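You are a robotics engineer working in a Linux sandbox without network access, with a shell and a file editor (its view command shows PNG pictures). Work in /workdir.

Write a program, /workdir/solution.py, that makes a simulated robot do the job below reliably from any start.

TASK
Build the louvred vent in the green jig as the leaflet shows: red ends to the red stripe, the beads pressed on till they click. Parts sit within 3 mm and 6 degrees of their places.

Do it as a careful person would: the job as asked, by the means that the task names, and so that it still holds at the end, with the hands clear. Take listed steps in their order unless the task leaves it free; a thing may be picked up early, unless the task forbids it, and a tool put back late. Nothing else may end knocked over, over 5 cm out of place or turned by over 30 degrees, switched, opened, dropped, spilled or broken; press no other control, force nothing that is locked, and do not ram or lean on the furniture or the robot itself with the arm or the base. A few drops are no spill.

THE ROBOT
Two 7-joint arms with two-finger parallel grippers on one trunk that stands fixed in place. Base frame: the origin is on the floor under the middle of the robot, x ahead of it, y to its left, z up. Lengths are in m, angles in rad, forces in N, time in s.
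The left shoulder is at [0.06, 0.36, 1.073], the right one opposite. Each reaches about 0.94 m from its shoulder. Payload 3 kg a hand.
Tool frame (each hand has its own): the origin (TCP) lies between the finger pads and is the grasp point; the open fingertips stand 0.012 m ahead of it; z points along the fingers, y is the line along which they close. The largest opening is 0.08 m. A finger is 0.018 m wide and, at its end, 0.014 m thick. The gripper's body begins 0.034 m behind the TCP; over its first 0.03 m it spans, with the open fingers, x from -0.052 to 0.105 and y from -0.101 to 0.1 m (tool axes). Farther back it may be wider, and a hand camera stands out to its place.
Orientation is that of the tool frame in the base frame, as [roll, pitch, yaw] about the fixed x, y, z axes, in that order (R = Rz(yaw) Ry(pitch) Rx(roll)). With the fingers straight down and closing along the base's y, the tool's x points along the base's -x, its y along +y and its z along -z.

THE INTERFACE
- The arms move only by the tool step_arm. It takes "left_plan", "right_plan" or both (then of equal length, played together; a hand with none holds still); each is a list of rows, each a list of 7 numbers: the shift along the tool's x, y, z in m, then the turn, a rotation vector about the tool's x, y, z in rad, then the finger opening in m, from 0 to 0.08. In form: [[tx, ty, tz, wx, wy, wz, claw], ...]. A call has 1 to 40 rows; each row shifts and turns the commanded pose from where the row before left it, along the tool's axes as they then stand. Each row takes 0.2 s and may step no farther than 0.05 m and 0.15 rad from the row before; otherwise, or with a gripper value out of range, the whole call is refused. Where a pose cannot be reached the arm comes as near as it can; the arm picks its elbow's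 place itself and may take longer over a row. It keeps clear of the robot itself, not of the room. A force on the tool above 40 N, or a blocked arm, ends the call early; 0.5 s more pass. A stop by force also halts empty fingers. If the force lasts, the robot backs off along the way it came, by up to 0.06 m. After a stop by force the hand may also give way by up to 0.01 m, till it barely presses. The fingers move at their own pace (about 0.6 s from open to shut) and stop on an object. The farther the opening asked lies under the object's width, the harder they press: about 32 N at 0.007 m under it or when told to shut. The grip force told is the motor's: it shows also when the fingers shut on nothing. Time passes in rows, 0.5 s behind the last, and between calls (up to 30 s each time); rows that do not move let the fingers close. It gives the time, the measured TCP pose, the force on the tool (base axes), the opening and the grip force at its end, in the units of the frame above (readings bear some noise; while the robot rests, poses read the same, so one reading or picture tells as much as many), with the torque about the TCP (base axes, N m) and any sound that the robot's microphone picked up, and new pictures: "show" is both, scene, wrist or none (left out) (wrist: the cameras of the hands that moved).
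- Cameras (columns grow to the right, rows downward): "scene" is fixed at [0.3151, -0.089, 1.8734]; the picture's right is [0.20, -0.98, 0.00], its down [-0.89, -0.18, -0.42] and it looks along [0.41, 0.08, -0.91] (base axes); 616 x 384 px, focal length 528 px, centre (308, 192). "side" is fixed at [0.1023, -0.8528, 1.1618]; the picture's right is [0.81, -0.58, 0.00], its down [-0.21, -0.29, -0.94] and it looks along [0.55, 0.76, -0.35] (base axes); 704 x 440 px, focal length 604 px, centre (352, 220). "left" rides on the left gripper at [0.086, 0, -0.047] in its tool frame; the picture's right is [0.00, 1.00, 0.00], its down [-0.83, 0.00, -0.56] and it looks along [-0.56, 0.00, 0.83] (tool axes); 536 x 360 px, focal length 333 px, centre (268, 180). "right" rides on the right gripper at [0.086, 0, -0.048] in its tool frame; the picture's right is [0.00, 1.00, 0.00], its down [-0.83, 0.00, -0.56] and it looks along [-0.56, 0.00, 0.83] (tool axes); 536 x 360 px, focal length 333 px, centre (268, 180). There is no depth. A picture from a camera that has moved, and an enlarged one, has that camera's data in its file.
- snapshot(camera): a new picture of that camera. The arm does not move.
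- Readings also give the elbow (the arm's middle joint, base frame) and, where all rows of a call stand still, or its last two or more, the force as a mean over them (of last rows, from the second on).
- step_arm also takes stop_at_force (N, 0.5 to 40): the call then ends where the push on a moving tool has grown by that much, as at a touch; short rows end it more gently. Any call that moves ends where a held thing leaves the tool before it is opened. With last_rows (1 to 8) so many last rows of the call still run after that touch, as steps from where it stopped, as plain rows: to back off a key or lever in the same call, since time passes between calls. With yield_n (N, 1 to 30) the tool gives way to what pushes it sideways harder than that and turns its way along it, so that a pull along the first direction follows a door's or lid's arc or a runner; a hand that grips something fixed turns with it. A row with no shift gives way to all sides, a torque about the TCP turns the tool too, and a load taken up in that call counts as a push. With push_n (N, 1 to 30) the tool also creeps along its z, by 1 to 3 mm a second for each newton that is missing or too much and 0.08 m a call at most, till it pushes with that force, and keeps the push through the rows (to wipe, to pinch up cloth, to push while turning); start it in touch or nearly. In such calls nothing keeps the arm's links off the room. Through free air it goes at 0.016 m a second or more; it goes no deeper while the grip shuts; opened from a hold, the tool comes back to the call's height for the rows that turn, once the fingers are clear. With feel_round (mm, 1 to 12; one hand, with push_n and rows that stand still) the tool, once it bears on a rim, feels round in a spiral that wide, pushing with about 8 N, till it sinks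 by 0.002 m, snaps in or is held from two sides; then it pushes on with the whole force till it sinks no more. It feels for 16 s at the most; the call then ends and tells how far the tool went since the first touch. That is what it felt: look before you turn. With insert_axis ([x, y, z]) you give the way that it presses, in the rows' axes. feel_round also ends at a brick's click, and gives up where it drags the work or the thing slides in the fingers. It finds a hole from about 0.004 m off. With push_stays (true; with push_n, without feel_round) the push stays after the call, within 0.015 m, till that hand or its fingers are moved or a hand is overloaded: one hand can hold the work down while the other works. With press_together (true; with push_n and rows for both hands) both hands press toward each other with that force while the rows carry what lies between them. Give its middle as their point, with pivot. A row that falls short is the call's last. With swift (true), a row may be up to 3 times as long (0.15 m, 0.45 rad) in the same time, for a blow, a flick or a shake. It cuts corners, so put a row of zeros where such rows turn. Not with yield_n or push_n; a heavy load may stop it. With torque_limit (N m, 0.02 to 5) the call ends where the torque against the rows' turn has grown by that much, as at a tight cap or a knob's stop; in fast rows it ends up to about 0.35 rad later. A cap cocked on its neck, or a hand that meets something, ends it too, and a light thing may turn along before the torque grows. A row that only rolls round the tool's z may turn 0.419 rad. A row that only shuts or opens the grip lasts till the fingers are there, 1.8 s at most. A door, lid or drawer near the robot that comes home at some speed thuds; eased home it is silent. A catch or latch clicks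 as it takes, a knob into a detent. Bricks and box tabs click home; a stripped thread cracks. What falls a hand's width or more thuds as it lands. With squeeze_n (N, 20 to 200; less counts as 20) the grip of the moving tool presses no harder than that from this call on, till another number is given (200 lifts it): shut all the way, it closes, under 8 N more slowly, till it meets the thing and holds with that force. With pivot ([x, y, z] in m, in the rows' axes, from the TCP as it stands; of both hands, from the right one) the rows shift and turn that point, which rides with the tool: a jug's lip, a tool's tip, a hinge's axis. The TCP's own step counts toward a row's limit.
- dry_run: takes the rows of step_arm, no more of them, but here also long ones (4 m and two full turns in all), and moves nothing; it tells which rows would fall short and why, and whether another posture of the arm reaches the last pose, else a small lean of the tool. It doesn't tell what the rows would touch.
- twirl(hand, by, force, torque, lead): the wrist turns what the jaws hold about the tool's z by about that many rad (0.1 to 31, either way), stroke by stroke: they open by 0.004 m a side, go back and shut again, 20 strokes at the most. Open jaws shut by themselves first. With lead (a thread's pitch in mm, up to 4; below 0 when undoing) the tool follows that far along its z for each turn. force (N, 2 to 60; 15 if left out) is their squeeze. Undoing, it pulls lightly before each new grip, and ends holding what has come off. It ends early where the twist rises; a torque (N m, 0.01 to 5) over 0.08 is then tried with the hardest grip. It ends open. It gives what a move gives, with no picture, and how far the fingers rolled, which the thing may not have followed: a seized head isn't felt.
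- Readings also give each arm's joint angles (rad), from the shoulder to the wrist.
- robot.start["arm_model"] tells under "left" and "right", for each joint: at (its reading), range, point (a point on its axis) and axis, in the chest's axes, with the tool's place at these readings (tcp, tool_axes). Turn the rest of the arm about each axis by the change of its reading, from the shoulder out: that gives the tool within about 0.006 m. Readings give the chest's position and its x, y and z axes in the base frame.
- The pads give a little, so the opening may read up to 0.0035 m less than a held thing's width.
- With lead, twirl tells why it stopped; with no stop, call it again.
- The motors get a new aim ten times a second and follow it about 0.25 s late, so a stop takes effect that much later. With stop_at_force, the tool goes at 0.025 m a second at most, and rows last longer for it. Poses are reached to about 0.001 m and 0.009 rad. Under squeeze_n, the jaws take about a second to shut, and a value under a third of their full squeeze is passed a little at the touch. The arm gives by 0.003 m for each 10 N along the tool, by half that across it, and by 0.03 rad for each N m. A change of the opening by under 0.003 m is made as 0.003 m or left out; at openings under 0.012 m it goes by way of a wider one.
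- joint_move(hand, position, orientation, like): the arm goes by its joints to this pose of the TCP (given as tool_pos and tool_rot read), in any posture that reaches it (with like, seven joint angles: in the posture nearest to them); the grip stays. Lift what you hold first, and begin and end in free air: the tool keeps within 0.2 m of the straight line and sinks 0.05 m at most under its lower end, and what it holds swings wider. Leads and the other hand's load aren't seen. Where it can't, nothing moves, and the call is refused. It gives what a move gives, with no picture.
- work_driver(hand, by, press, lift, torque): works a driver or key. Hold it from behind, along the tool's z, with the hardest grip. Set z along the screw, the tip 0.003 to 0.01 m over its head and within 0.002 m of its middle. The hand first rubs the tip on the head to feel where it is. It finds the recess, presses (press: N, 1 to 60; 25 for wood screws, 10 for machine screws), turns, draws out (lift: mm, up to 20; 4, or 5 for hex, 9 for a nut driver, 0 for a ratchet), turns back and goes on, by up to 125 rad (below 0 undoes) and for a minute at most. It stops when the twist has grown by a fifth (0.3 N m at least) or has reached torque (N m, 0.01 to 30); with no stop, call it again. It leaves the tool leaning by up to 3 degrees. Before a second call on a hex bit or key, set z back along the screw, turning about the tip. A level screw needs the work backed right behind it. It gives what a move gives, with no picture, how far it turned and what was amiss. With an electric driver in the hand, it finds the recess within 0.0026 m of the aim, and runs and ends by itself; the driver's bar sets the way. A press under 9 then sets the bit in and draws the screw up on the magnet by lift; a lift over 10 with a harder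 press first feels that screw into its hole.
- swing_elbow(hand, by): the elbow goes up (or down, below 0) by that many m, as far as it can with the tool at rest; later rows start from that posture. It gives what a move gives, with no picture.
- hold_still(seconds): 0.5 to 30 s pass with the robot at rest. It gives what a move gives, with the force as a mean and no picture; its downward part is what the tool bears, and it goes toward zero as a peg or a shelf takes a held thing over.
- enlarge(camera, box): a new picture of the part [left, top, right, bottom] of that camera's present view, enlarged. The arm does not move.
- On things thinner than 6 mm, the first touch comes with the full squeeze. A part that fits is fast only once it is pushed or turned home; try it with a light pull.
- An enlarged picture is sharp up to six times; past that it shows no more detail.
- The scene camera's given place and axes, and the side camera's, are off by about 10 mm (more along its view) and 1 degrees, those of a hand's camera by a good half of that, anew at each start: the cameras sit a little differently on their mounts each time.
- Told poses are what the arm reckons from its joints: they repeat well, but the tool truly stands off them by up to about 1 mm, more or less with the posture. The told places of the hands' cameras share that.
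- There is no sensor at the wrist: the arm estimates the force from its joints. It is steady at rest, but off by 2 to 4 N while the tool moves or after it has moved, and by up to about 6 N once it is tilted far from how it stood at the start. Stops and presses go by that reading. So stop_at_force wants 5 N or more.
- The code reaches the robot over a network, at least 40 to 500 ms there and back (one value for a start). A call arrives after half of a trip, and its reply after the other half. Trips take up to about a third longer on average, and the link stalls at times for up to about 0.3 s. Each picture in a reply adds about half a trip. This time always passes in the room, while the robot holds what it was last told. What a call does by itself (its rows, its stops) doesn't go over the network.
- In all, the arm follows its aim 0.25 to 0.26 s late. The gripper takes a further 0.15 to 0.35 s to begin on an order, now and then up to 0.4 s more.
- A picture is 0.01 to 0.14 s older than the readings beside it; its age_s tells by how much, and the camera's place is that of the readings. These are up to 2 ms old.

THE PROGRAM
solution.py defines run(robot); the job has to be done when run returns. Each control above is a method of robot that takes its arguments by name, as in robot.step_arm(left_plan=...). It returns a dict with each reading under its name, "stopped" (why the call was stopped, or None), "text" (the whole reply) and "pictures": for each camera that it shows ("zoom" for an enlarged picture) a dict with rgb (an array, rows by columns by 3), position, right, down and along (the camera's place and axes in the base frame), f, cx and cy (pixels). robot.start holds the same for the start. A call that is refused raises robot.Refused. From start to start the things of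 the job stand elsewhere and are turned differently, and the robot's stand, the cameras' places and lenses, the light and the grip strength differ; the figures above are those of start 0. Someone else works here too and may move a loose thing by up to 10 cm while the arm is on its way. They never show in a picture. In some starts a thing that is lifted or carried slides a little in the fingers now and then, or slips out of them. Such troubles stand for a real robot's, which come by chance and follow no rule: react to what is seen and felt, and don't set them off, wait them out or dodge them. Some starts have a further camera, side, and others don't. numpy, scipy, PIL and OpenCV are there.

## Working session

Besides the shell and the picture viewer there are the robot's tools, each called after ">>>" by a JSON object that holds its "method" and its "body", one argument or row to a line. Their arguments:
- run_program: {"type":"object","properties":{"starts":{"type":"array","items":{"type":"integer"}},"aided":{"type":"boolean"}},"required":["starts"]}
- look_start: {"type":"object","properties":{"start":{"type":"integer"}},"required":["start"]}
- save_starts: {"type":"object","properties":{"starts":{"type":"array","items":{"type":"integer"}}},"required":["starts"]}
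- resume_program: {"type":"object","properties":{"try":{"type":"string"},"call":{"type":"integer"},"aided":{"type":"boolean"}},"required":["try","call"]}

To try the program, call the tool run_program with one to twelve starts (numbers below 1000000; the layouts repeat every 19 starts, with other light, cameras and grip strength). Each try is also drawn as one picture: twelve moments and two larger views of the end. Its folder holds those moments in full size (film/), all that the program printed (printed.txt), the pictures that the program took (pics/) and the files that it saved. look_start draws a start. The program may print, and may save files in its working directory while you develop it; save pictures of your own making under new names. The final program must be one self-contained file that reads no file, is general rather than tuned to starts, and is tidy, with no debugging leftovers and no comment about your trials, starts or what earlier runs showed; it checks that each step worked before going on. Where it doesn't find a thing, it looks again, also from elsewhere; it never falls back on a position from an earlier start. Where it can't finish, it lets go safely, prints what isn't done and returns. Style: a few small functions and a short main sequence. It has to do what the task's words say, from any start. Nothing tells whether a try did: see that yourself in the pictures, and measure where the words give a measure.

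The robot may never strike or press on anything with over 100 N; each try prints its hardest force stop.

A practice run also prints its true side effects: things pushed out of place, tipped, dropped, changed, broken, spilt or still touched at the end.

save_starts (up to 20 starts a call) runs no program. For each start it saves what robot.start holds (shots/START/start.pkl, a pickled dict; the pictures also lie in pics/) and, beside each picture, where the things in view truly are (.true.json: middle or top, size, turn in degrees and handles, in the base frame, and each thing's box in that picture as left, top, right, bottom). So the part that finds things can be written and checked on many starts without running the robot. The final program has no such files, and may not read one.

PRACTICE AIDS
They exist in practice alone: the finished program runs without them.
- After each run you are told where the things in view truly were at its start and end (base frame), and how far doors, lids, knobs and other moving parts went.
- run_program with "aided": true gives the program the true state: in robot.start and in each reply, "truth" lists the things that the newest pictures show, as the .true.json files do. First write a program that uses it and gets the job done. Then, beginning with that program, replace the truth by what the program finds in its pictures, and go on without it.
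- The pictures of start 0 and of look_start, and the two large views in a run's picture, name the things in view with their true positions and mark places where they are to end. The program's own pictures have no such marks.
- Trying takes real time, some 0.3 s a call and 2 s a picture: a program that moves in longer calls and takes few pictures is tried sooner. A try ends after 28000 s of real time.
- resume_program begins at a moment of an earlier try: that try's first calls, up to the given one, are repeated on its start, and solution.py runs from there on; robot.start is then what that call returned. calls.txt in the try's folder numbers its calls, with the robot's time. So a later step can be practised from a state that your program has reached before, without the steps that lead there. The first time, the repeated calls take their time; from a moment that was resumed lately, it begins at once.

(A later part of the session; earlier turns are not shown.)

View /workdir/pics/m.png

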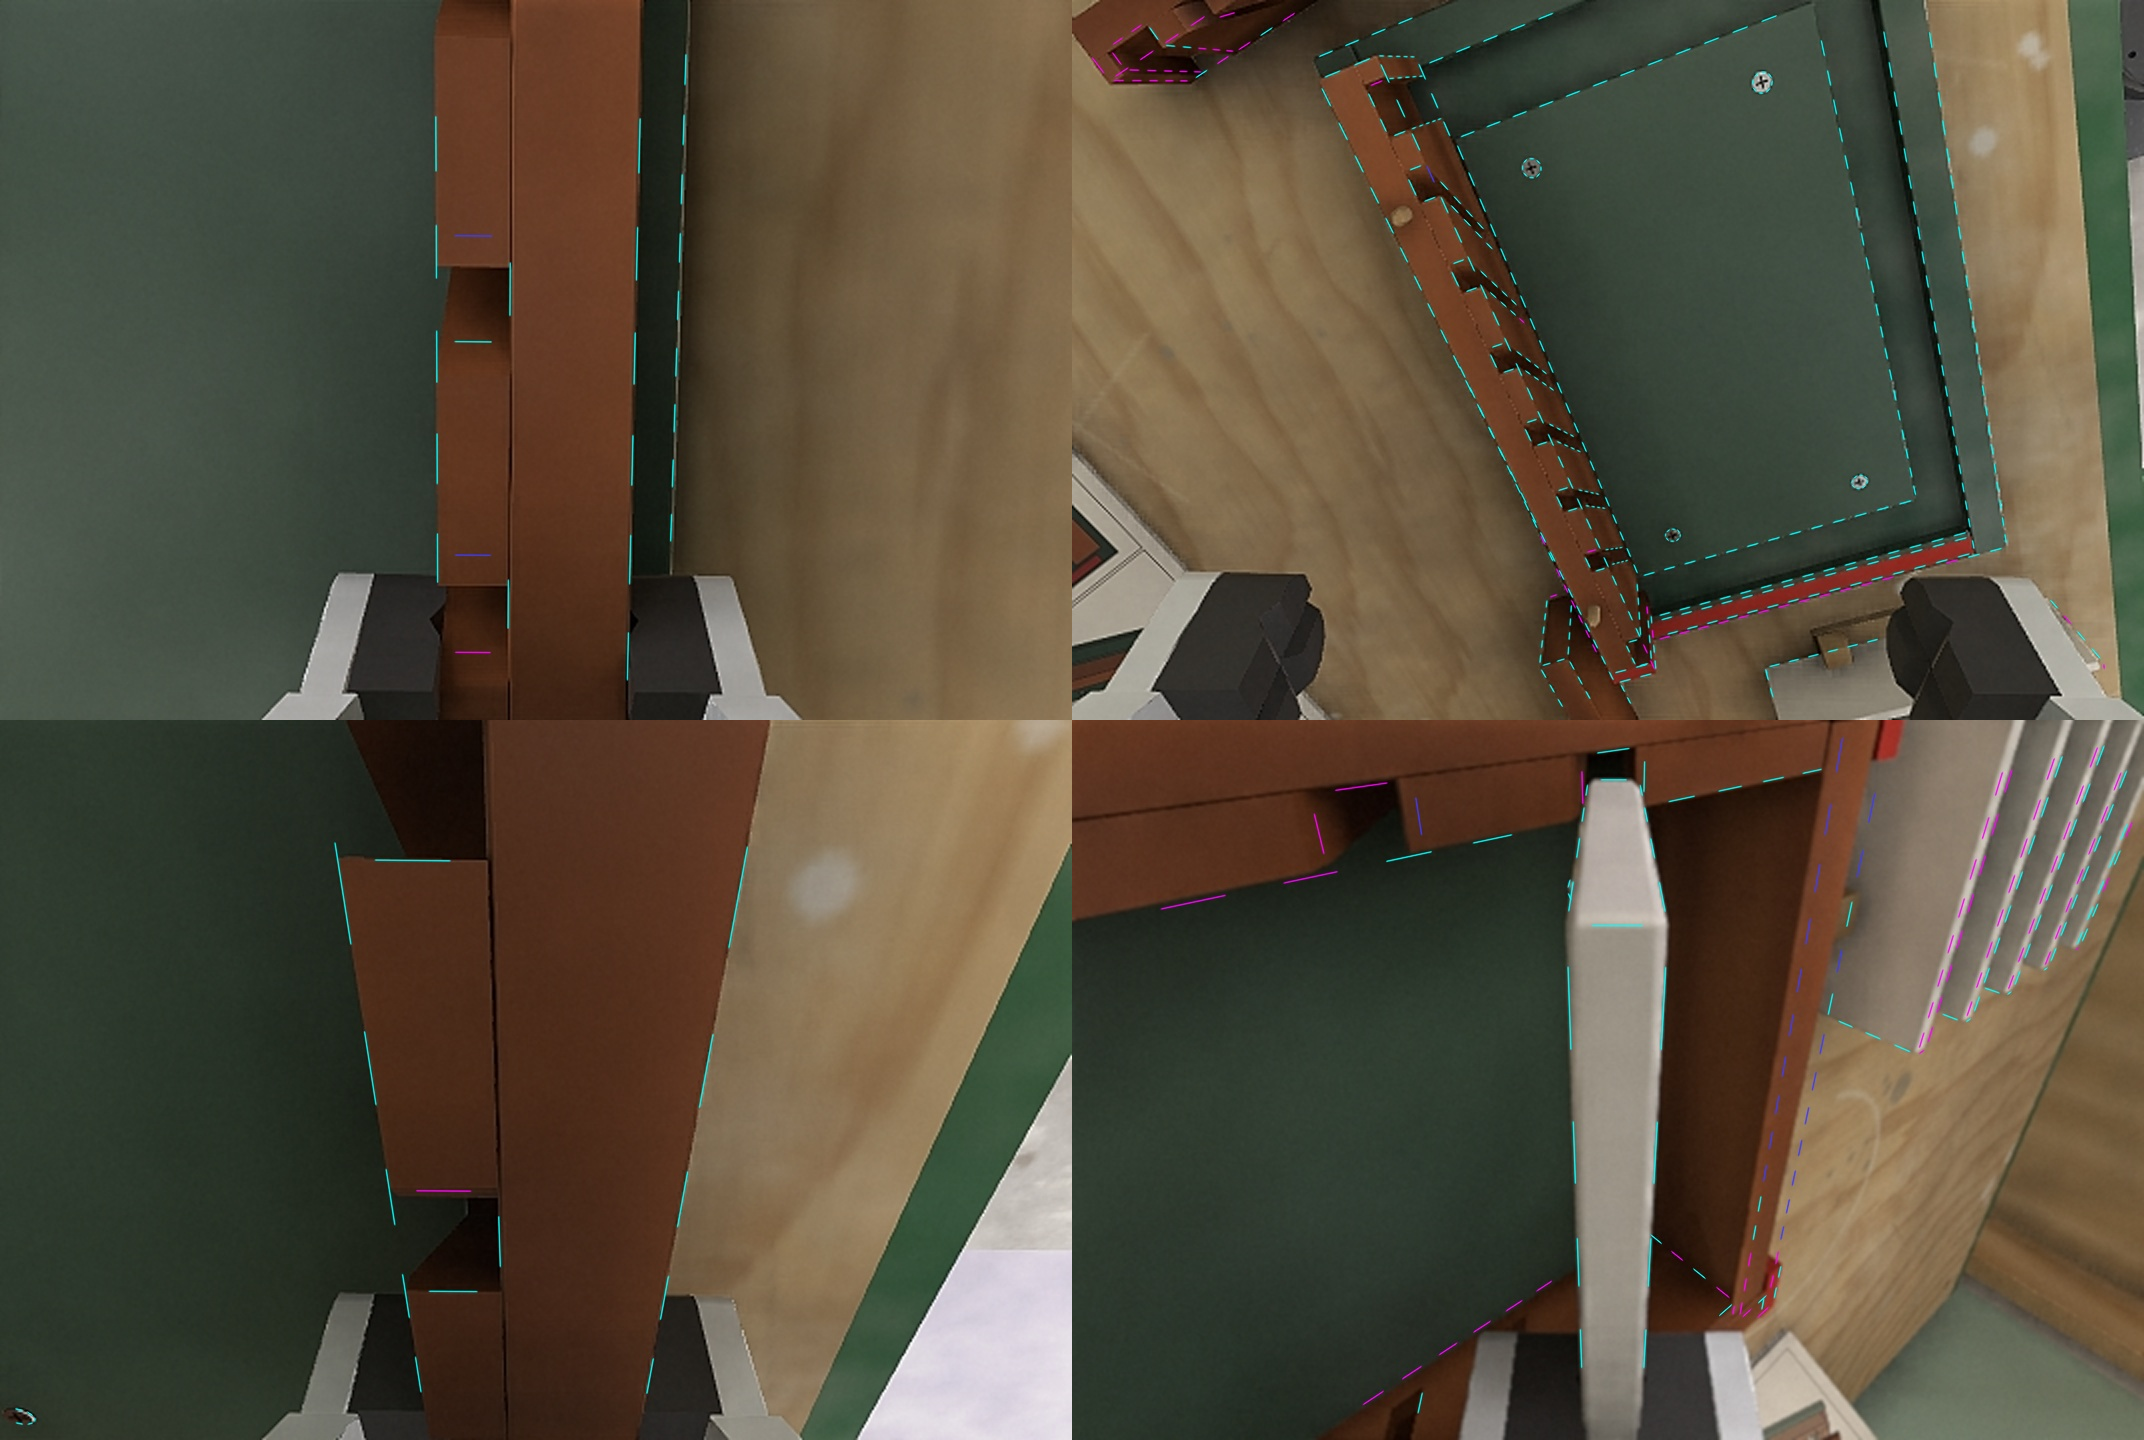

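```bash
cd /workdir; ls; cat build.sh; cat src/a_geometry.py
```

```text
__pycache__
build.sh
dev
mont.py
pics
runs
shots
solution.py
src
start0
sur
sur2
t.py
t2.py
tools_m.py
#!/bin/bash
# usage: build.sh main.py
cd /workdir; cat src/*.py dev/tail.py $1 > solution.py; python3 -m py_compile solution.py
"""Builds the louvred vent in the green jig: stiles, end rails, slats, beads.

Lengths are in metres, angles in degrees unless they are part of a six-vector, poses are 4 x 4 matrices.
A part's frame has x along its length, y through its sides and z up; the jig's x points away from the stripe.
"""
import collections
import functools
import itertools

import cv2
import numpy as np
from numpy.linalg import inv, norm
from scipy.spatial.transform import Rotation


class Trouble(Exception):
    """A step did not work."""


# ---------------------------------------------------------------- poses

def nudge(vector):
    """The pose (or poses) of a six-vector: a shift and a rotation vector."""
    vector = np.asarray(vector, float)
    pose = np.tile(np.eye(4), vector.shape[:-1] + (1, 1))
    pose[..., :3, :3] = Rotation.from_rotvec(vector[..., 3:]).as_matrix()
    pose[..., :3, 3] = vector[..., :3]
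    return pose


def between(a, b):
    """The six-vector that leads from pose a to pose b, in a's axes."""
    step = inv(a) @ b
    return np.r_[step[:3, 3], Rotation.from_matrix(step[:3, :3]).as_rotvec()]


def shift(x=0.0, y=0.0, z=0.0):
    return nudge([x, y, z, 0, 0, 0])


def turn(axis, degrees):
    return nudge(np.eye(6)[3 + "xyz".index(axis)] * np.radians(degrees))


def frame(x, y, z, origin):
    pose = shift(*origin)
    pose[:3, :3] = Rotation.from_matrix(np.column_stack([x, y, z])).as_matrix()
    return pose


def apply(pose, points):
    """Points (n x 3) carried by one pose or by each of many."""
    return points @ np.swapaxes(pose[..., :3, :3], -1, -2) + pose[..., None, :3, 3]


def unit(vector):
    return vector / norm(vector)


def heading(pose):
    return np.degrees(np.arctan2(pose[1, 0], pose[0, 0]))


def wrap(degrees):
    return (degrees + 180) % 360 - 180


DOWN = turn("y", 180)
FLIPS = [np.eye(4), turn("z", 180), turn("x", 180), turn("y", 180)]     # the turns that map a box onto itself
UP = np.array([0.0, 0.0, 1.0])


# ---------------------------------------------------------------- the parts

SLANT = 40.0                                    # of the grooves, from the vertical
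GROOVES = 0.036 * (np.arange(6) - 2.5)         # where a slat's middle lies along the stile
LEVEL, FOOT = 0.026, 0.009                      # from the jig's middle up to a stile's, and down to the table
DADO, DOWEL, STILE_Y = 0.1341, 0.1, 0.0885


def outline(*points):
    return list(zip(points, points[1:] + points[:1]))


def rectangle(x0, x1, y0, y1, z):
    return outline((x0, y0, z), (x1, y0, z), (x1, y1, z), (x0, y1, z))


def ring(x, y, z, radius):
    return outline(*[(x + radius * np.cos(a), y + radius * np.sin(a), z) for a in np.arange(8) * np.pi / 4])


def box_edges(x, y, z):
    posts = [((a, b, -z), (a, b, z)) for a in (-x, x) for b in (-y, y)]
    return rectangle(-x, x, -y, y, z) + rectangle(-x, x, -y, y, -z) + posts


def cut_up(lines, longest=0.012):
    """Lines as short pieces (n x 2 x 3)."""
    pieces = []
    for a, b in np.array(lines, float).reshape(-1, 2, 3):
        points = np.linspace(a, b, int(norm(b - a) / longest) + 2)
        pieces += zip(points, points[1:])
    return np.array(pieces).reshape(-1, 2, 3)


class Shape:
    """A box with marks on it.

    `entry` is how far it slides into its place, `landmark` how far from its middle something shows where along it
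    a hand is; `knobs` are further boxes (pose, half size) that stand out of it.
    """

    def __init__(self, name, size, colour, entry=0.0, landmark=0.0, marks=(), knobs=()):
        self.name, self.colour, self.half, self.entry = name, colour, np.array(size) / 2, entry
        self.landmark, self.flips = landmark, FLIPS[:1 if knobs else 2]
        self.edges, self.first_mark = cut_up(box_edges(*self.half), 0.02), len(cut_up(box_edges(*self.half)))
        self.pieces = cut_up(box_edges(*self.half) + list(marks))
        self.boxes = [(shift(), self.half), *knobs]


def stile_shape(name, inward):
    """A stile whose grooves face the given side; its red end is at -x."""
    face, floor, top, slope = 0.011 * inward, 0.0029 * inward, 0.025, np.tan(np.radians(SLANT))
    marks = [((-0.143, -0.011, top), (-0.143, 0.011, top))]
    mouths = [(x + 0.021 * slope, 0.0058) for x in GROOVES] + [(-DADO, 0.0085), (DADO, 0.0085)]
    for x, half in mouths:
        marks += [((x - half, floor, top), (x + half, floor, top))]
        marks += [((x + s, face, top), (x + s, floor, top)) for s in (-half, half)]
    for x, side in itertools.product(GROOVES, (-0.0046, 0.0046)):
        marks += [((x + side - 0.02 * slope, face, -0.016), (x + side + 0.015 * slope, face, 0.019))]
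    for x, side in itertools.product((-DADO, DADO), (-0.0085, 0.0085)):
        marks += [((x + side, face, -top), (x + side, face, top))]
    dowels = [(shift(x, -0.004 * inward, 0.0295), (0.003, 0.003, 0.0045)) for x in (-DOWEL, DOWEL)]
    return Shape(name, (0.3, 0.022, 0.05), "wood", 0.008, 0.0, marks, dowels)


def jig_shape():
    marks = rectangle(-0.1514, 0.1514, -0.1, 0.1, 0.008) + rectangle(-0.1215, 0.1215, -0.0761, 0.0761, 0.008)
    marks += rectangle(-0.1652, -0.1539, -0.0997, 0.0997, 0.009)
    for x, y in itertools.product((-0.1, 0.1), (-0.05, 0.05)):
        marks += ring(x, y, 0.0095, 0.0042)
    return Shape("jig", (0.3364, 0.2338, 0.016), "green and red", marks=marks)


JIG = jig_shape()
NEAR_STILE, FAR_STILE = stile_shape("near stile", 1), stile_shape("far stile", -1)
RAIL = Shape("end rail", (0.169, 0.016, 0.05), "wood", 0.05, 0.0845)
SLAT = Shape("slat", (0.167, 0.006, 0.047), "white", 0.052, 0.0835)
BEAD = Shape("bead", (0.3, 0.032, 0.013), "wood", 0.009, DOWEL + 0.004,
             ring(-DOWEL, 0, 0.0065, 0.0035) + ring(DOWEL, 0, 0.0065, 0.0035))
FINGERTIPS = Shape("fingertips", (0, 0, 0), "white", marks=[
    line for y in (-0.0522, 0.0522) for line in (
        *(((0.009, y + s, z), (0.009, y + s, z + 0.004)) for s in (-0.0025, 0.0025) for z in (-0.004, 0, 0.004)),
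        *(((0.009, y + s, 0.0106), (0.009, y + s + 0.002, 0.0106)) for s in (-0.002, 0)))])


# The leaflet's steps: each part's shape and its place in the jig.
STEPS = [(FAR_STILE, shift(0, STILE_Y, LEVEL)), (NEAR_STILE, shift(0, -STILE_Y, LEVEL)),
         *((RAIL, shift(x, 0, LEVEL) @ turn("z", 90)) for x in (-DADO, DADO)),
         *((SLAT, shift(x, 0, LEVEL + 0.004) @ turn("y", SLANT) @ turn("z", 90)) for x in GROOVES),
         *((BEAD, shift(0, side * (STILE_Y + 0.004), LEVEL + 0.0315)) for side in (1, -1))]


class Thing:
    """A part, or the jig, at its present pose."""

    def __init__(self, shape, pose):
        self.shape, self.pose, self.built_in = shape, pose, False

    def boxes(self):
        return [(self.pose @ place, half) for place, half in self.shape.boxes]


def boxes_of(things):
    return [box for thing in things for box in thing.boxes()]


def corners(boxes):
    signs = np.array(list(itertools.product((-1, 1), repeat=3)))
    return np.vstack([apply(pose, signs * half) for pose, half in boxes])


def gaps(poses, ours, theirs):
    """For each pose, the least gap between our boxes, carried by it, and theirs; below zero where they overlap."""
    (places, halves), (other_places, other_halves) = (map(np.array, zip(*boxes)) for boxes in (ours, theirs))
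    relative = (inv(other_places) @ (poses[:, None] @ places)[:, :, None])[..., :3, :]

    def apart(along, axes, half, other_half):
        return (along[..., 3:] - along[..., :3] @ half[..., None] - axes @ other_half[..., None])[..., 0].max(axis=-1)

    result = apart(np.abs(relative), np.eye(3), halves[:, None], other_halves)
    close = _, one, other = np.nonzero(result < 0.02)
    own = np.swapaxes(relative[close][..., :3], 1, 2)
    axes = np.concatenate([own, *(np.cross(own, axis) for axis in np.eye(3))], axis=1) + 1e-9
    axes /= norm(axes, axis=2, keepdims=True)
    slanted = apart(np.abs(axes @ relative[close]), np.abs(axes), halves[one], other_halves[other])
    result[close] = np.maximum(result[close], slanted)
    return result.min(axis=(1, 2), initial=1)


def gap(ours, theirs):
    return gaps(np.eye(4)[None], ours, theirs)[0]


def hidden(eye, points, boxes):
    """Which points lie behind one of the boxes."""
    poses, halves = map(np.array, zip(*boxes))
    local, halves = apply(inv(poses), np.vstack([eye, points])), halves[:, None] - 0.0003
    way = local[:, 1:] - local[:, :1] + 1e-12
    a, b = (-halves - local[:, :1]) / way, (halves - local[:, :1]) / way
    enter, leave = np.minimum(a, b).max(axis=2), np.maximum(a, b).min(axis=2)
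    return ((enter < leave) & (enter < 1) & (enter > 0)).any(axis=0)
```

```bash
cd /workdir; cat src/b_vision.py
```

```text
# ---------------------------------------------------------------- pictures

CONTRAST = np.array([[0.33, 0.33, 0.33], [1.5, -1.5, 0], [0, 0.7, -0.7]], np.float32)   # light and two hues
FIXED = 1e-7
STEADY = np.array([0.0007] * 3 + [0.002] * 3)       # how far a hand's camera may be from its told pose


def ramp(value, low, high):
    return np.clip((value - low) / (high - low), 0, 1)


class Camera:
    """What is learnt about a camera: its offset on the mount, and the table's hue in its pictures."""

    def __init__(self):
        self.mount, self.table_hue = np.zeros(6), None


class View:
    """A picture and where it was taken. `blockers` are the robot's boxes at that time."""

    def __init__(self, picture, camera, blockers):
        self.camera, self.blockers, self.offset = camera, blockers, np.zeros(6)
        self.told = frame(*(picture[key] for key in ("right", "down", "along", "position")))
        self.f, self.centre = picture["f"], np.array([picture["cx"], picture["cy"]]) - 0.5
        rgb = picture["rgb"].astype(np.float32)
        self.size = np.array(rgb.shape[1::-1])
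        self.tones = cv2.GaussianBlur(rgb, (0, 0), 0.5) @ CONTRAST.T
        self.hue = -np.diff(np.log(cv2.GaussianBlur(rgb, (0, 0), 0.8) + 4), axis=2)
        self.maps = {}

    @property
    def pose(self):
        return self.told @ nudge(self.camera.mount + self.offset)

    def project(self, points):
        local = (points - self.pose[:3, 3]) @ self.pose[:3, :3]
        return self.centre + self.f * local[..., :2] / np.maximum(local[..., 2:], 1e-3)

    def depth(self, points):
        return np.maximum((points - self.pose[:3, 3]) @ self.pose[:3, 2], 1e-3)

    def rays(self, pixels):
        return np.c_[(pixels - self.centre) / self.f, np.ones(len(pixels))] @ self.pose[:3, :3].T

    def inside(self, pixels, border=0):
        return ((pixels >= border) & (pixels <= self.size - 1 - border)).all(axis=-1)

    def sample(self, image, pixels):
        column, row = np.clip(np.rint(pixels), 0, self.size - 1).astype(int).T
        return np.swapaxes(image[row, column], 0, 1) if pixels.ndim == 3 else image[row, column]

    def colour(self, name):
        """For each pixel, how well it matches a colour."""
        a, b = np.moveaxis(self.hue - self.camera.table_hue, 2, 0)
        red = ramp(a - b, 0.3, 0.55)
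        return {"wood": ramp(a, 0.14, 0.28), "red": red, "green and red": ramp(-a, 0.15, 0.27) + red,
                "white": ramp(-a - b, 0.08, 0.22) * ramp(a, -0.32, -0.22)}[name]

    def evidence(self, name):
        """For each pixel: whether it is in plain view, its match with a colour, and the edge tensor there."""
        if name not in self.maps:
            light = cv2.GaussianBlur(self.tones[..., :1], (0, 0), 3)[..., None] + 25
            du, dv = (cv2.Sobel(self.tones, -1, *way) / (8 * light) for way in ((1, 0), (0, 1)))
            tensor = np.dstack([(p * q).sum(axis=2) for p, q in ((du, du), (du, dv), (dv, dv))])
            plain = np.ones(self.size[::-1], np.uint8)
            for pose, half in self.blockers:
                points = apply(inv(self.pose) @ pose, cut_up(box_edges(*half)).reshape(-1, 3))
                points = points[points[:, 2] > 0.02]
                if len(points):
                    pixels = self.centre + self.f * points[:, :2] / points[:, 2:]
                    cv2.fillConvexPoly(plain, cv2.convexHull(pixels.astype(np.int32)), 0)
            plain[[0, -1]] = plain[:, [0, -1]] = 0
            self.maps[name] = np.dstack([plain, self.colour(name), cv2.GaussianBlur(tensor, (0, 0), 1.2)])
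        return self.maps[name]


# ---------------------------------------------------------------- fitting shapes to pictures

def likeness(shape, poses, views):
    """For each pose, from 0 to 1: the shape's colour fills it and ends at its edges, which are sharp."""
    ends, inner = shape.edges.reshape(-1, 3), shape.edges.mean(axis=1) * (1 - 0.0015 / shape.half)
    weight = np.where(np.ptp(shape.edges[..., 0], axis=1) > 0, 0.06 / shape.half[0], 1)
    total, count = np.zeros(len(poses)), np.zeros(len(poses))
    for view in views:
        evidence = view.evidence(shape.colour)
        pixels = view.project(apply(poses, ends))
        middle, along = (pixels[:, 1::2] + pixels[:, ::2]) / 2, pixels[:, 1::2] - pixels[:, ::2]
        normal = along[..., ::-1] * (1, -1) / (norm(along, axis=2, keepdims=True) + 1e-6)
        (u, v), (plain, _, uu, uv, vv) = np.moveaxis(normal, 2, 0), np.moveaxis(view.sample(evidence, middle), 2, 0)
        sharp = np.tanh(np.sqrt(np.abs(uu * u * u + 2 * uv * u * v + vv * v * v)) / 0.06)
        within, one, two = (view.sample(evidence[..., 1], at)
                            for at in (view.project(apply(poses, inner)), middle + 4 * normal, middle - 4 * normal))
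        total += plain * (within * (0.4 + 0.3 * sharp) + 0.3 * np.abs(one - two)) @ weight
        count += plain @ weight
    return total / (count + 0.1 * weight.sum())


def slack(thing, normal, metres, degrees, firm=(0.0005, 0.15)):
    """How far a thing may be from its pose when it can slide and turn in the plane with this normal."""
    bound = np.abs(normal @ thing.pose[:3, :3]) > 0.7
    return np.r_[np.where(bound, firm[0], metres), np.radians(np.where(bound, degrees, firm[1]))]


def search(thing, views, spread):
    """Moves a thing to the pose nearby that looks most like it."""
    random = np.random.default_rng(0)
    for scale, count in ((1, 1500), (0.5, 500), (0.3, 300), (0.2, 300), (0.1, 300), (0.05, 300)):
        steps = np.vstack([np.zeros(6), random.normal(size=(count, 6)) * spread * scale])
        poses = thing.pose @ nudge(steps)
        thing.pose = poses[likeness(thing.shape, poses, views).argmax()]


def seen_edges(view, thing, boxes, reach):
    """The thing's pieces in plain view: index, normal in the picture, offset of the edge found there, its weight.

    Offsets count in grains, which are pixels, or 0.4 mm on things that are very near.
    """
    points = apply(thing.pose, thing.shape.pieces.reshape(-1, 3)).reshape(-1, 2, 3)
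    points = np.stack([0.85 * points[:, 0] + 0.15 * points[:, 1], 0.15 * points[:, 0] + 0.85 * points[:, 1]], axis=1)
    pixels, grain = view.project(points), np.maximum(0.0004 * view.f / view.depth(points.mean(axis=1)), 1)
    length = norm(pixels[:, 1] - pixels[:, 0], axis=1)
    index = np.flatnonzero(view.inside(pixels, 4).all(axis=1) & (length > 1.2))
    index = index[~hidden(view.pose[:3, 3], points[index].reshape(-1, 3), boxes).reshape(-1, 2).any(axis=1)]
    if not len(index):
        return index, np.zeros((0, 2)), np.zeros(0), np.zeros(0)
    pixels, length, grain = pixels[index], length[index], grain[index, None]
    along = (pixels[:, 1] - pixels[:, 0]) / length[:, None]
    normal = along[:, ::-1] * (1, -1)
    offsets = np.arange(-reach - 1, reach + 1.1, 0.5)
    grid = np.linspace(pixels[:, 0], pixels[:, 1], 7, axis=1)[:, :, None]
    grid = (grid + offsets[:, None] * (normal * grain)[:, None, None]).reshape(len(index), -1, 2).astype(np.float32)
    profile = cv2.remap(view.tones, grid, None, cv2.INTER_CUBIC, borderMode=cv2.BORDER_REPLICATE)
    profile = profile.reshape(len(index), 7, -1, 3).mean(axis=1)
    slope = norm(profile[:, 2:] - profile[:, :-2], axis=2) / (profile[..., 0].mean(axis=1, keepdims=True) + 25)
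    before, here, after, offsets = slope[:, :-2], slope[:, 1:-1], slope[:, 2:], offsets[2:-2]
    peaks = here * (here >= before) * (here > after)
    best = (np.arange(len(index)), (np.sqrt(peaks) * np.exp(-(offsets / reach) ** 2)).argmax(axis=1))
    bend = np.minimum(before[best] - 2 * here[best] + after[best], -1e-6)
    found = offsets[best[1]] + np.clip(0.25 * (before[best] - after[best]) / bend, -0.25, 0.25)
    apart = pixels.mean(axis=1)[:, None] - pixels.mean(axis=1)
    beside = (np.abs((apart * normal).sum(axis=2)) < 3 * grain) & (np.abs((apart * along).sum(axis=2)) < 0.7 * length)
    crowded = (beside & (np.abs(normal @ normal.T) > 0.9)).sum(axis=0) > 1
    return index, normal / grain, found, ramp(peaks[best], 0.012, 0.05) * np.where(crowded, 0.3, 1)


def edge_equations(view, thing, boxes, reach):
    """The offsets of a thing's edges, their weights, and how they change with the thing's and the camera's pose."""
    index, normal, found, weight = seen_edges(view, thing, boxes, reach)
    middles, relative = thing.shape.pieces[index].mean(axis=1), inv(view.pose) @ thing.pose
    local = apply(relative, middles)
    depth = local[:, 2:]
    by_point = view.f / depth * np.c_[normal, -(normal * local[:, :2]).sum(axis=1, keepdims=True) / depth]
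    own = by_point @ relative[:3, :3]
    noise = np.hypot(0.25 * reach, 0.0002 * norm(by_point[:, :2], axis=1))
    weight = weight / (noise ** 2 * (1 + (found / noise) ** 2))
    return found, weight, np.c_[own, np.cross(middles, own)], -np.c_[by_point, np.cross(local, by_point)]


def fit(views, free, known=(), others=(), wobble=STEADY, mount=None, reaches=(6, 5, 4, 3, 2, 2, 2)):
    """Lays edges onto the pictures by moving the `free` things (thing: slack), the views and the cameras' mounts.

    The edges of `known` things count but stay where they are; `others` only hide what is behind them.
    """
    cameras = [] if mount is None else [views[0].camera]
    columns = {item: slice(6 * i, 6 * i + 6) for i, item in enumerate([*free, *views, *cameras])}
    spreads = [*free.values()] + [wobble] * len(views) + [mount] * len(cameras)
    stiffness = 1 / np.concatenate([np.ones(6) * spread for spread in spreads]) ** 2
    state = np.concatenate([np.zeros(6 * len(free)), *(view.offset for view in views), np.zeros(6 * len(cameras))])
    for reach in reaches:
        matrix, pull = np.diag(stiffness), -stiffness * state
        boxes = boxes_of({*free, *known, *others})
        for view, thing in itertools.product(views, [*free, *(thing for thing in known if thing not in free)]):
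            found, weight, by_thing, by_camera = edge_equations(view, thing, boxes + view.blockers, reach)
            rows = np.zeros((len(found), len(state)))
            for item in [view, *cameras]:
                rows[:, columns[item]] = by_camera
            if thing in free:
                rows[:, columns[thing]] = by_thing
            matrix += rows.T @ (rows * weight[:, None])
            pull += rows.T @ (found * weight)
        change = np.linalg.solve(matrix, pull)
        state += change
        for thing in free:
            thing.pose = thing.pose @ nudge(change[columns[thing]])
        for view in views:
            view.offset = view.offset + change[columns[view]]
        for camera in cameras:
            camera.mount = camera.mount + change[columns[camera]]


def support(thing, views, others=(), marks=False):
    """The share of a thing's visible edges (or marks) that the pictures bear out."""
    boxes, met, count = boxes_of({thing, *others}), 0, 0
    for view in views:
        index, _, found, weight = seen_edges(view, thing, boxes + view.blockers, 3)
        chosen = (index >= thing.shape.first_mark) == marks
        met, count = met + ((np.abs(found) < 1) & (weight > 0.2))[chosen].sum(), count + chosen.sum()
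    return met / (count + 4)


def locate(thing, views, spread, others=()):
    """Fits a thing where it is expected and where a search leads, and keeps the better. Returns the support."""
    expected, results = thing.pose, []
    for wide in (False, True):
        thing.pose = expected
        if wide:
            search(thing, views, spread)
        fit(views, {thing: spread}, others=others, wobble=FIXED)
        results.append((support(thing, views, others), thing.pose))
        if results[0][0] > 0.75 and likeness(thing.shape, thing.pose[None], views)[0] > 0.55:
            break
    score, thing.pose = max(results, key=lambda result: result[0])
    return score


def spot_jig(view):
    """The jig's rough pose: a green rectangle of its proportions with red at one end. None if there is none."""
    a, b = np.moveaxis(view.hue, 2, 0)
    red = a - b > 0.55
    mask = cv2.morphologyEx(((b - a > 0.24) | red).astype(np.uint8), cv2.MORPH_CLOSE, np.ones((3, 3)))
    mask = cv2.morphologyEx(mask, cv2.MORPH_OPEN, np.ones((5, 5)))

    def level(pixels):
        rays = view.rays(pixels)
        return (rays[:, :2] / np.maximum(-rays[:, 2:], 0.05)).astype(np.float32)

    for contour in sorted(cv2.findContours(mask, cv2.RETR_EXTERNAL, cv2.CHAIN_APPROX_NONE)[0], key=len, reverse=True):
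        stripe = np.argwhere(red & (cv2.drawContours(0 * mask, [contour], 0, 1, -1) > 0))[:, ::-1]
        border = level(contour[:, 0])
        middle, sides, angle = cv2.minAreaRect(border)
        if len(stripe) < 12 or min(sides) == 0 or cv2.contourArea(border) < 0.8 * np.prod(sides):
            continue
        if abs(min(sides) / max(sides) - JIG.half[1] / JIG.half[0]) < 0.08:
            depth = np.sqrt(4 * JIG.half[0] * JIG.half[1] / np.prod(sides))
            pose = shift(*view.pose[:3, 3] + depth * np.r_[middle, -1]) @ turn("z", angle + 90 * (sides[0] < sides[1]))
            return pose @ turn("z", 180 * ((np.median(level(stripe), axis=0) - middle) @ pose[:2, 0] > 0))
    return None
```

```bash
cd /workdir; cat src/c_motion.py; cat src/d_finding.py
```

```text
# ---------------------------------------------------------------- the hands

WIDE = 0.08
TOUCH = 7                   # newtons
FULL_STRETCH = 0.714        # from the shoulder to the wrist, with the elbow still a little bent
LENS = shift(0.086, 0, -0.047) @ turn("y", -34.2)       # z is the hand camera's line of sight
BODY = [((-0.021, 0.021), (-0.094, 0.094), (-0.11, -0.034)), ((-0.023, 0.023), (-0.101, 0.101), (-0.11, -0.044)),
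        ((-0.052, -0.02), (-0.018, 0.018), (-0.086, -0.047)), ((0.07, 0.108), (-0.015, 0.015), (-0.086, -0.046)),
        ((-0.055, 0.055), (-0.055, 0.055), (-0.3, -0.11))]
FINGER = [(0.009, 0.0145, (-0.006, 0.012)), (0.0105, 0.02, (-0.014, -0.006)), (0.0105, 0.026, (-0.034, -0.014))]


@functools.lru_cache
def hand_shape(opening):
    fingers = [((-wide, wide), (side * opening / 2, side * (opening / 2 + thick)), span)
               for wide, thick, span in FINGER for side in (-1, 1)]
    return [(shift(*limits.mean(axis=1)), np.ptp(limits, axis=1) / 2) for limits in np.array(fingers + BODY)]


def hand_boxes(pose, opening):
    """The boxes of the fingers, then those of the body."""
    return [(pose @ place, half) for place, half in hand_shape(round(float(opening), 4))]


def viewing(target, distance, yaw, lean):
    """The tool pose whose camera looks at a point; with lean 34 it looks straight down."""
    return shift(*target) @ turn("z", yaw) @ turn("y", lean) @ DOWN @ turn("y", -34.2) @ shift(z=-distance) @ inv(LENS)


class Hand:
    def __init__(self, cell, name):
        self.cell, self.name, self.side = cell, name, 1 if name == "left" else -1
        start = cell.robot.start
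        self.shoulder = np.add(start["chest position"], start["arm_model"][name]["point"][0])
        self.camera, self.aim, self.opening = Camera(), self.pose, WIDE
        self.load, self.grip = None, None

    def reading(self, key):
        return np.array(self.cell.reply[f"{self.name}_{key}"])

    @property
    def pose(self):
        pose = shift(*self.reading("tool_pos"))
        pose[:3, :3] = Rotation.from_euler("xyz", self.reading("tool_rot")).as_matrix()
        return pose

    def boxes(self):
        return hand_boxes(self.pose, self.reading("finger_gap"))

    def holds(self, part, grip):
        return -0.004 < self.reading("finger_gap") - width(part.shape, grip) < 0.003

    def wrist(self, pose):
        """The stretch of the arm at tool poses, and how far the last joint is from the middle of its range."""
        x, y, z = apply(inv(pose), self.shoulder[None])[..., 0, :].T
        return np.hypot(np.hypot(x, y) - 0.088, z + 0.207), wrap(np.degrees(np.arctan2(y, x)) + 45 * self.side)

    def strain(self, pose):
        """The price of tool poses for this arm; endless where it does not reach them."""
        stretch, twist = self.wrist(pose)
        price = (np.maximum(stretch - 0.67, 0) / 0.045) ** 2 + (twist / 160) ** 6
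        return np.where((stretch <= FULL_STRETCH) & (np.abs(twist) < 150) & (pose[..., 2, 2] < -0.5), price, np.inf)

    def drawn_in(self, pose, stretch=FULL_STRETCH + 0.003):
        """The pose, moved towards the shoulder till the arm reaches it."""
        while self.wrist(pose)[0] > stretch:
            pose = shift(*0.003 * unit(self.shoulder[:2] - pose[:2, 3])) @ pose
        return pose

    def path(self, start, end, pace):
        """Poses along a straight line, turning the way that the wrist allows."""
        def split(pose):
            axis = np.cross((0, 0, -1), pose[:3, 2])
            tilt = np.r_[0, 0, 0, axis / (norm(axis) + 1e-12) * np.arccos(np.clip(-pose[2, 2], -1, 1))]
            yaw = heading(nudge(-tilt) @ pose @ DOWN)
            away = pose[:2, 3] - self.shoulder[:2]
            expected = np.degrees(np.arctan2(away[1], away[0])) + self.wrist(pose)[1] - 45 * self.side
            return np.r_[pose[:3, 3], tilt[3:], np.radians(expected + wrap(yaw - expected))]

        a, b = split(start), split(end)
        count = int(max(norm((b - a)[:3]) / pace, norm((b - a)[3:]) / min(0.12, 8 * pace))) + 1
        return [self.drawn_in(shift(*v[:3]) @ nudge([0, 0, 0, *v[3:6]]) @ turn("z", np.degrees(v[6])) @ DOWN)
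                for v in np.linspace(a, b, count + 1)[1:]]

    def play(self, *targets, opening=None, pace=0.04, rest=0, **options):
        """Goes through the targets. Tells whether something stopped the hand."""
        self.opening = self.opening if opening is None else opening
        poses = [self.aim]
        for target in targets:
            poses += self.path(poses[-1], target, pace)
        rows = [[*between(a, b).tolist(), float(self.opening)] for a, b in zip(poses, poses[1:] + poses[-1:] * rest)]
        for first in range(0, len(rows), 40):
            reply = self.cell.call("step_arm", **{f"{self.name}_plan": rows[first:first + 40]}, **options)
            if reply["stopped"] or "out of reach" in reply["text"]:
                self.aim = self.pose
                if "lies on the row's line" in reply["text"]:
                    line = [a @ nudge(share * between(a, b))
                            for a, b in zip(poses, poses[1:]) for share in np.linspace(0, 1, 21)]
                    self.aim = min(line, key=lambda pose: norm((pose - self.aim)[:3, 3]), default=self.aim)
                return True
        self.aim = poses[-1]
        return False

    def move(self, *targets, **options):
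        """Goes through free air to the last target and comes to rest there."""
        for _ in range(3):
            self.play(*targets, rest=2, **options)
            if self.cell.reply["stopped"]:
                raise Trouble(f"the {self.name} hand was stopped: {self.cell.reply['stopped']}")
            error = between(self.pose, self.drawn_in(targets[-1]))
            if np.abs(error[:3]).max() < 0.0012 and np.abs(error[3:]).max() < 0.009:
                return
            self.aim, targets = self.pose, targets[-1:]
        if norm(error[:3]) > 0.003 or norm(error[3:]) > 0.03:
            raise Trouble(f"the {self.name} hand falls short")

    def travel(self, target, **options):
        """Goes to the target above everything on the table."""
        def raised(pose):
            boxes = hand_boxes(pose, self.opening)
            if self.load:
                boxes += [(pose @ inv(self.grip), self.load.shape.half)]
            return shift(z=max(0, self.cell.table + 0.09 - corners(boxes)[:, 2].min())) @ pose

        across = [raised(pose) for pose in [self.aim] + self.path(self.aim, target, 0.1)]
        height = max(pose[2, 3] for pose in across[1:])
        ends = [shift(z=height - pose[2, 3]) @ pose if pose[2, 3] < height else pose for pose in (self.aim, target)]
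        self.move(*ends, target, **options)

    def park(self):
        pose = shift(0.38, 0.34 * self.side, self.cell.table + 0.28) @ DOWN
        if norm(between(self.aim, pose)) > 0.02:
            self.travel(pose)

    def feel(self, *targets, force=TOUCH):
        """Goes through the targets till it touches something. Returns how far it ends from the last one."""
        self.play(*targets, pace=0.004, stop_at_force=force)
        return norm(between(self.pose, targets[-1])[:3])

    def set_fingers(self, opening):
        self.play(opening=opening, rest=3)

    def look(self, points=None):
        """A picture from this hand, enlarged to the given points."""
        blockers = self.boxes()[:-len(BODY)] + self.cell.other(self).boxes()
        return self.cell.picture(self.name, self.camera, blockers, self.pose @ LENS @ turn("z", 90), points)


class Cell:
    """The robot and what it knows of the table."""

    def __init__(self, robot):
        self.robot, self.reply = robot, robot.start
        self.hands = self.left, self.right = Hand(self, "left"), Hand(self, "right")
        self.jig, self.parts, self.overhead = None, [], Camera()
        self.table = min(hand.pose[2, 3] for hand in self.hands) - 0.25

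    def other(self, hand):
        return self.right if hand is self.left else self.left

    def things(self, but=None):
        return [thing for thing in [self.jig, *self.parts] if thing is not but]

    def built(self):
        return [part for part in self.parts if part.built_in]

    def call(self, control, **arguments):
        self.reply = getattr(self.robot, control)(**arguments)
        log_call(self, control, arguments) #DEV
        for hand in self.hands:
            if hand.load:
                hand.load.pose = hand.pose @ inv(hand.grip)
        return self.reply

    def picture(self, name, camera, blockers, pose=None, points=None):
        whole = self.robot.start["pictures"][name]
        size = np.array(whole["rgb"].shape[1::-1])
        if points is not None:
            local = apply(inv(pose @ nudge(camera.mount)), points)
            pixels = np.clip(size / 2 + whole["f"] * local[:, :2] / np.maximum(local[:, 2:], 0.01), 0, size)
            half = size * np.clip((np.ptp(pixels, axis=0) / size).max() / 2 + 0.03, 0.15, 0.5)
            middle = np.clip((pixels.min(axis=0) + pixels.max(axis=0)) / 2, half, size - half)
            if half[0] < 0.45 * size[0]:
                box = np.r_[middle - half, middle + half].round().astype(int).tolist()
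                return View(self.robot.enlarge(camera=name, box=box)["pictures"]["zoom"], camera, blockers)
        return View(self.robot.snapshot(camera=name)["pictures"][name], camera, blockers)


# ---------------------------------------------------------------- finding things

def learn_hue(view, jig):
    """Takes the table's hue from round the jig."""
    points = cut_up(rectangle(-0.2, 0.2, -0.15, 0.15, -0.008), 0.005)[:, 0]
    pixels = view.project(apply(jig.pose, points))
    view.camera.table_hue = np.median(view.sample(view.hue, pixels[view.inside(pixels)]), axis=0)


def redness(thing, views):
    """How red the end at the thing's -x is."""
    length, _, height = thing.shape.half
    points, seen = apply(thing.pose, np.linspace((0.004 - length, 0, height), (0.012 - length, 0, height), 9)), [0]
    for view in views:
        pixels = view.project(points)
        seen.append((view.inside(pixels) * view.sample(view.colour("red"), pixels)).mean())
    return max(seen)


def find_jig(cell):
    """Spots the jig from above, or else from the hands."""
    for hand in cell.hands:
        hand.park()
    pose = spot_jig(cell.picture("scene", cell.overhead, []))
    for ahead, hand in itertools.product((0.5, 0.62), cell.hands):
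        if pose is None:
            hand.travel(shift(ahead, 0.1 * hand.side, cell.table + 0.38) @ DOWN)
            pose = spot_jig(hand.look())
            hand.park()
    if pose is None:
        raise Trouble("the jig is not in sight")
    cell.jig, cell.table = Thing(JIG, pose @ shift(z=-0.008)), pose[2, 3] - 0.016


def calibrate(cell, hand):
    """Looks at the jig from all round, to learn its pose and how the camera sits on the hand."""
    jig, views = cell.jig, []
    for yaw, lean, distance in ((0, 15, 0.4), (25, 0, 0.33), (-10, -15, 0.3), (-70, 25, 0.33), (-130, 10, 0.33),
                                (-90, -10, 0.3)):
        hand.travel(hand.drawn_in(viewing(jig.pose[:3, 3], distance, yaw * hand.side, lean), 0.7))
        view = hand.look()
        seen = Thing(JIG, jig.pose)
        if not views:
            spotted = spot_jig(view)
            seen.pose = jig.pose if spotted is None else spotted @ shift(z=-0.008)
            learn_hue(view, seen)
        locate(seen, [view], slack(seen, UP, 0.005, 0.7, (0.004, 0.4)) * (2 if len(views) < 2 else 1))
        if support(seen, [view], marks=True) < 0.6:
            continue
        if views:
            seen.pose = seen.pose @ turn("z", 180 * (seen.pose[:3, 0] @ jig.pose[:3, 0] < 0))
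        else:
            seen = max((Thing(JIG, seen.pose @ flip) for flip in FLIPS[:2]), key=lambda thing: redness(thing, [view]))
            jig.pose = shift(*seen.pose[:3, 3]) @ turn("z", heading(seen.pose))
        view.offset = between(view.pose, jig.pose @ inv(seen.pose) @ view.pose)
        views.append(view)
        fit(views, {jig: slack(jig, UP, 0.03, 3, (0.03, 1e-4))}, mount=[0.006] * 3 + [0.01] * 3, reaches=(3, 2, 2))
    if len(views) < 4:
        raise Trouble(f"the {hand.name} camera does not see the jig well")
    near, tips = hand.look(), Thing(FINGERTIPS, hand.pose)
    near.blockers = []
    for reaches in ((9, 6, 4, 3, 2), (3, 2)):
        fit([near], {tips: [FIXED] * 3 + [0.004] * 3}, wobble=FIXED, mount=[0.004] * 3 + [FIXED] * 3, reaches=reaches)
        fit(views, {jig: slack(jig, UP, 0.03, 3, (0.03, 1e-4))}, mount=[FIXED] * 3 + [0.01] * 3, reaches=(3, 2, 2))
    cell.table = jig.pose[2, 3] - FOOT
    hand.park()


def survey(cell, again=0):
    """Pictures of the whole table; each time `again` grows they are taken from elsewhere."""
    views = []
    for hand in cell.hands:
        for ahead, aside, yaw, lean in ((0.1, 0.1, -15, 15), (0.13, 0.36, 0, 8), (-0.03, 0.38, 0, 25)):
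            target = cell.jig.pose[:3, 3] + (ahead, (aside + 0.05 * again) * hand.side, 0)
            hand.travel(hand.drawn_in(viewing(target, 0.46, (yaw - 30 * again) * hand.side, lean), 0.7))
            views.append(hand.look())
        hand.park()
    return views


def sightings(cell, shape, views, roll):
    """Poses in which the shape could rest on the table: its colour runs all along their top."""
    height, step = shape.half[1 if roll else 2], 0.004
    grid = np.moveaxis(np.mgrid[-0.3:0.4:step, -0.75:0.75:step, 0:1], 0, 3)[:, :, 0] + cell.jig.pose[:3, 3]
    grid[..., 2] = cell.table + height
    seen, match = np.zeros((2, *grid.shape[:2]), np.float32)
    for view in views:
        evidence = view.sample(view.evidence(shape.colour), view.project(grid + (height - 0.003) * UP))
        seen, match = seen + evidence[..., 0], match + evidence[..., 0] * evidence[..., 1]
    match, poses, size = match / np.maximum(seen, 1), [], int(shape.half[0] / step) - 1
    for yaw in np.arange(0, 180, 2.5):
        line = np.zeros((2 * size + 1, 2 * size + 1), np.float32)
        line[tuple(np.rint(size + np.outer(turn("z", yaw)[:2, 0], np.arange(-size, size + 1))).astype(int))] = 1
        middles = grid[cv2.filter2D(match, -1, line / line.sum()) > 0.85]
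        poses.append(nudge(np.c_[middles, 0 * middles]) @ turn("z", yaw) @ turn("x", roll))
    return np.concatenate(poses)


def identify(stile, views, others):
    """Tells which stile this is, and which way round, by its red end and its grooves."""
    guesses = [Thing(shape, stile.pose @ flip) for shape in (NEAR_STILE, FAR_STILE) for flip in FLIPS]
    return max((guess for guess in guesses if guess.pose[2, 2] > -0.5),
               key=lambda guess: redness(guess, views) + support(guess, views, others, marks=True))


def detect(cell, shape, views, count, roll=0):
    """Adds up to `count` things of this shape, which the pictures show, to the known parts."""
    poses = sightings(cell, shape, views, roll)
    scores, found, tried = likeness(shape, poses, views), 0, list(cell.parts)
    for _ in range(count + 4):
        while tried:
            thing = tried.pop()
            scores[(np.abs(apply(inv(thing.pose), poses[:, :3, 3])) < thing.shape.half + 0.008).all(axis=1)] = 0
        if found == count or scores.max(initial=0) < 0.4:
            break
        thing, others = Thing(shape, poses[scores.argmax()]), cell.things()
        scores[scores.argmax()] = 0
        score = locate(thing, views, slack(thing, UP, 0.005, 1.5, (0.003, 0.15)), others)
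        tried.append(thing)
        DEBUG and print('   ', shape.name, fmt(thing.pose), '%.2f %.2f' % (score, likeness(shape, thing.pose[None], views)[0])) #DEV
        if score > 0.6 and gap(thing.boxes(), boxes_of(others)) > -0.012:
            cell.parts.append(identify(thing, views, others) if shape.half[1] == NEAR_STILE.half[1] else thing)
            found += 1


def take_stock(cell, again=0):
    """Finds all parts that are neither built in nor held."""
    views = survey(cell, again)
    cell.parts = cell.built() + [hand.load for hand in cell.hands if hand.load]
    for roll, shape in itertools.product((0, 90), (NEAR_STILE, BEAD, RAIL, SLAT)):
        missing = sum((step.half == shape.half).all() for step, _ in STEPS)
        missing -= sum((part.shape.half == shape.half).all() for part in cell.parts)
        if missing:
            detect(cell, shape, views, missing, roll)
```

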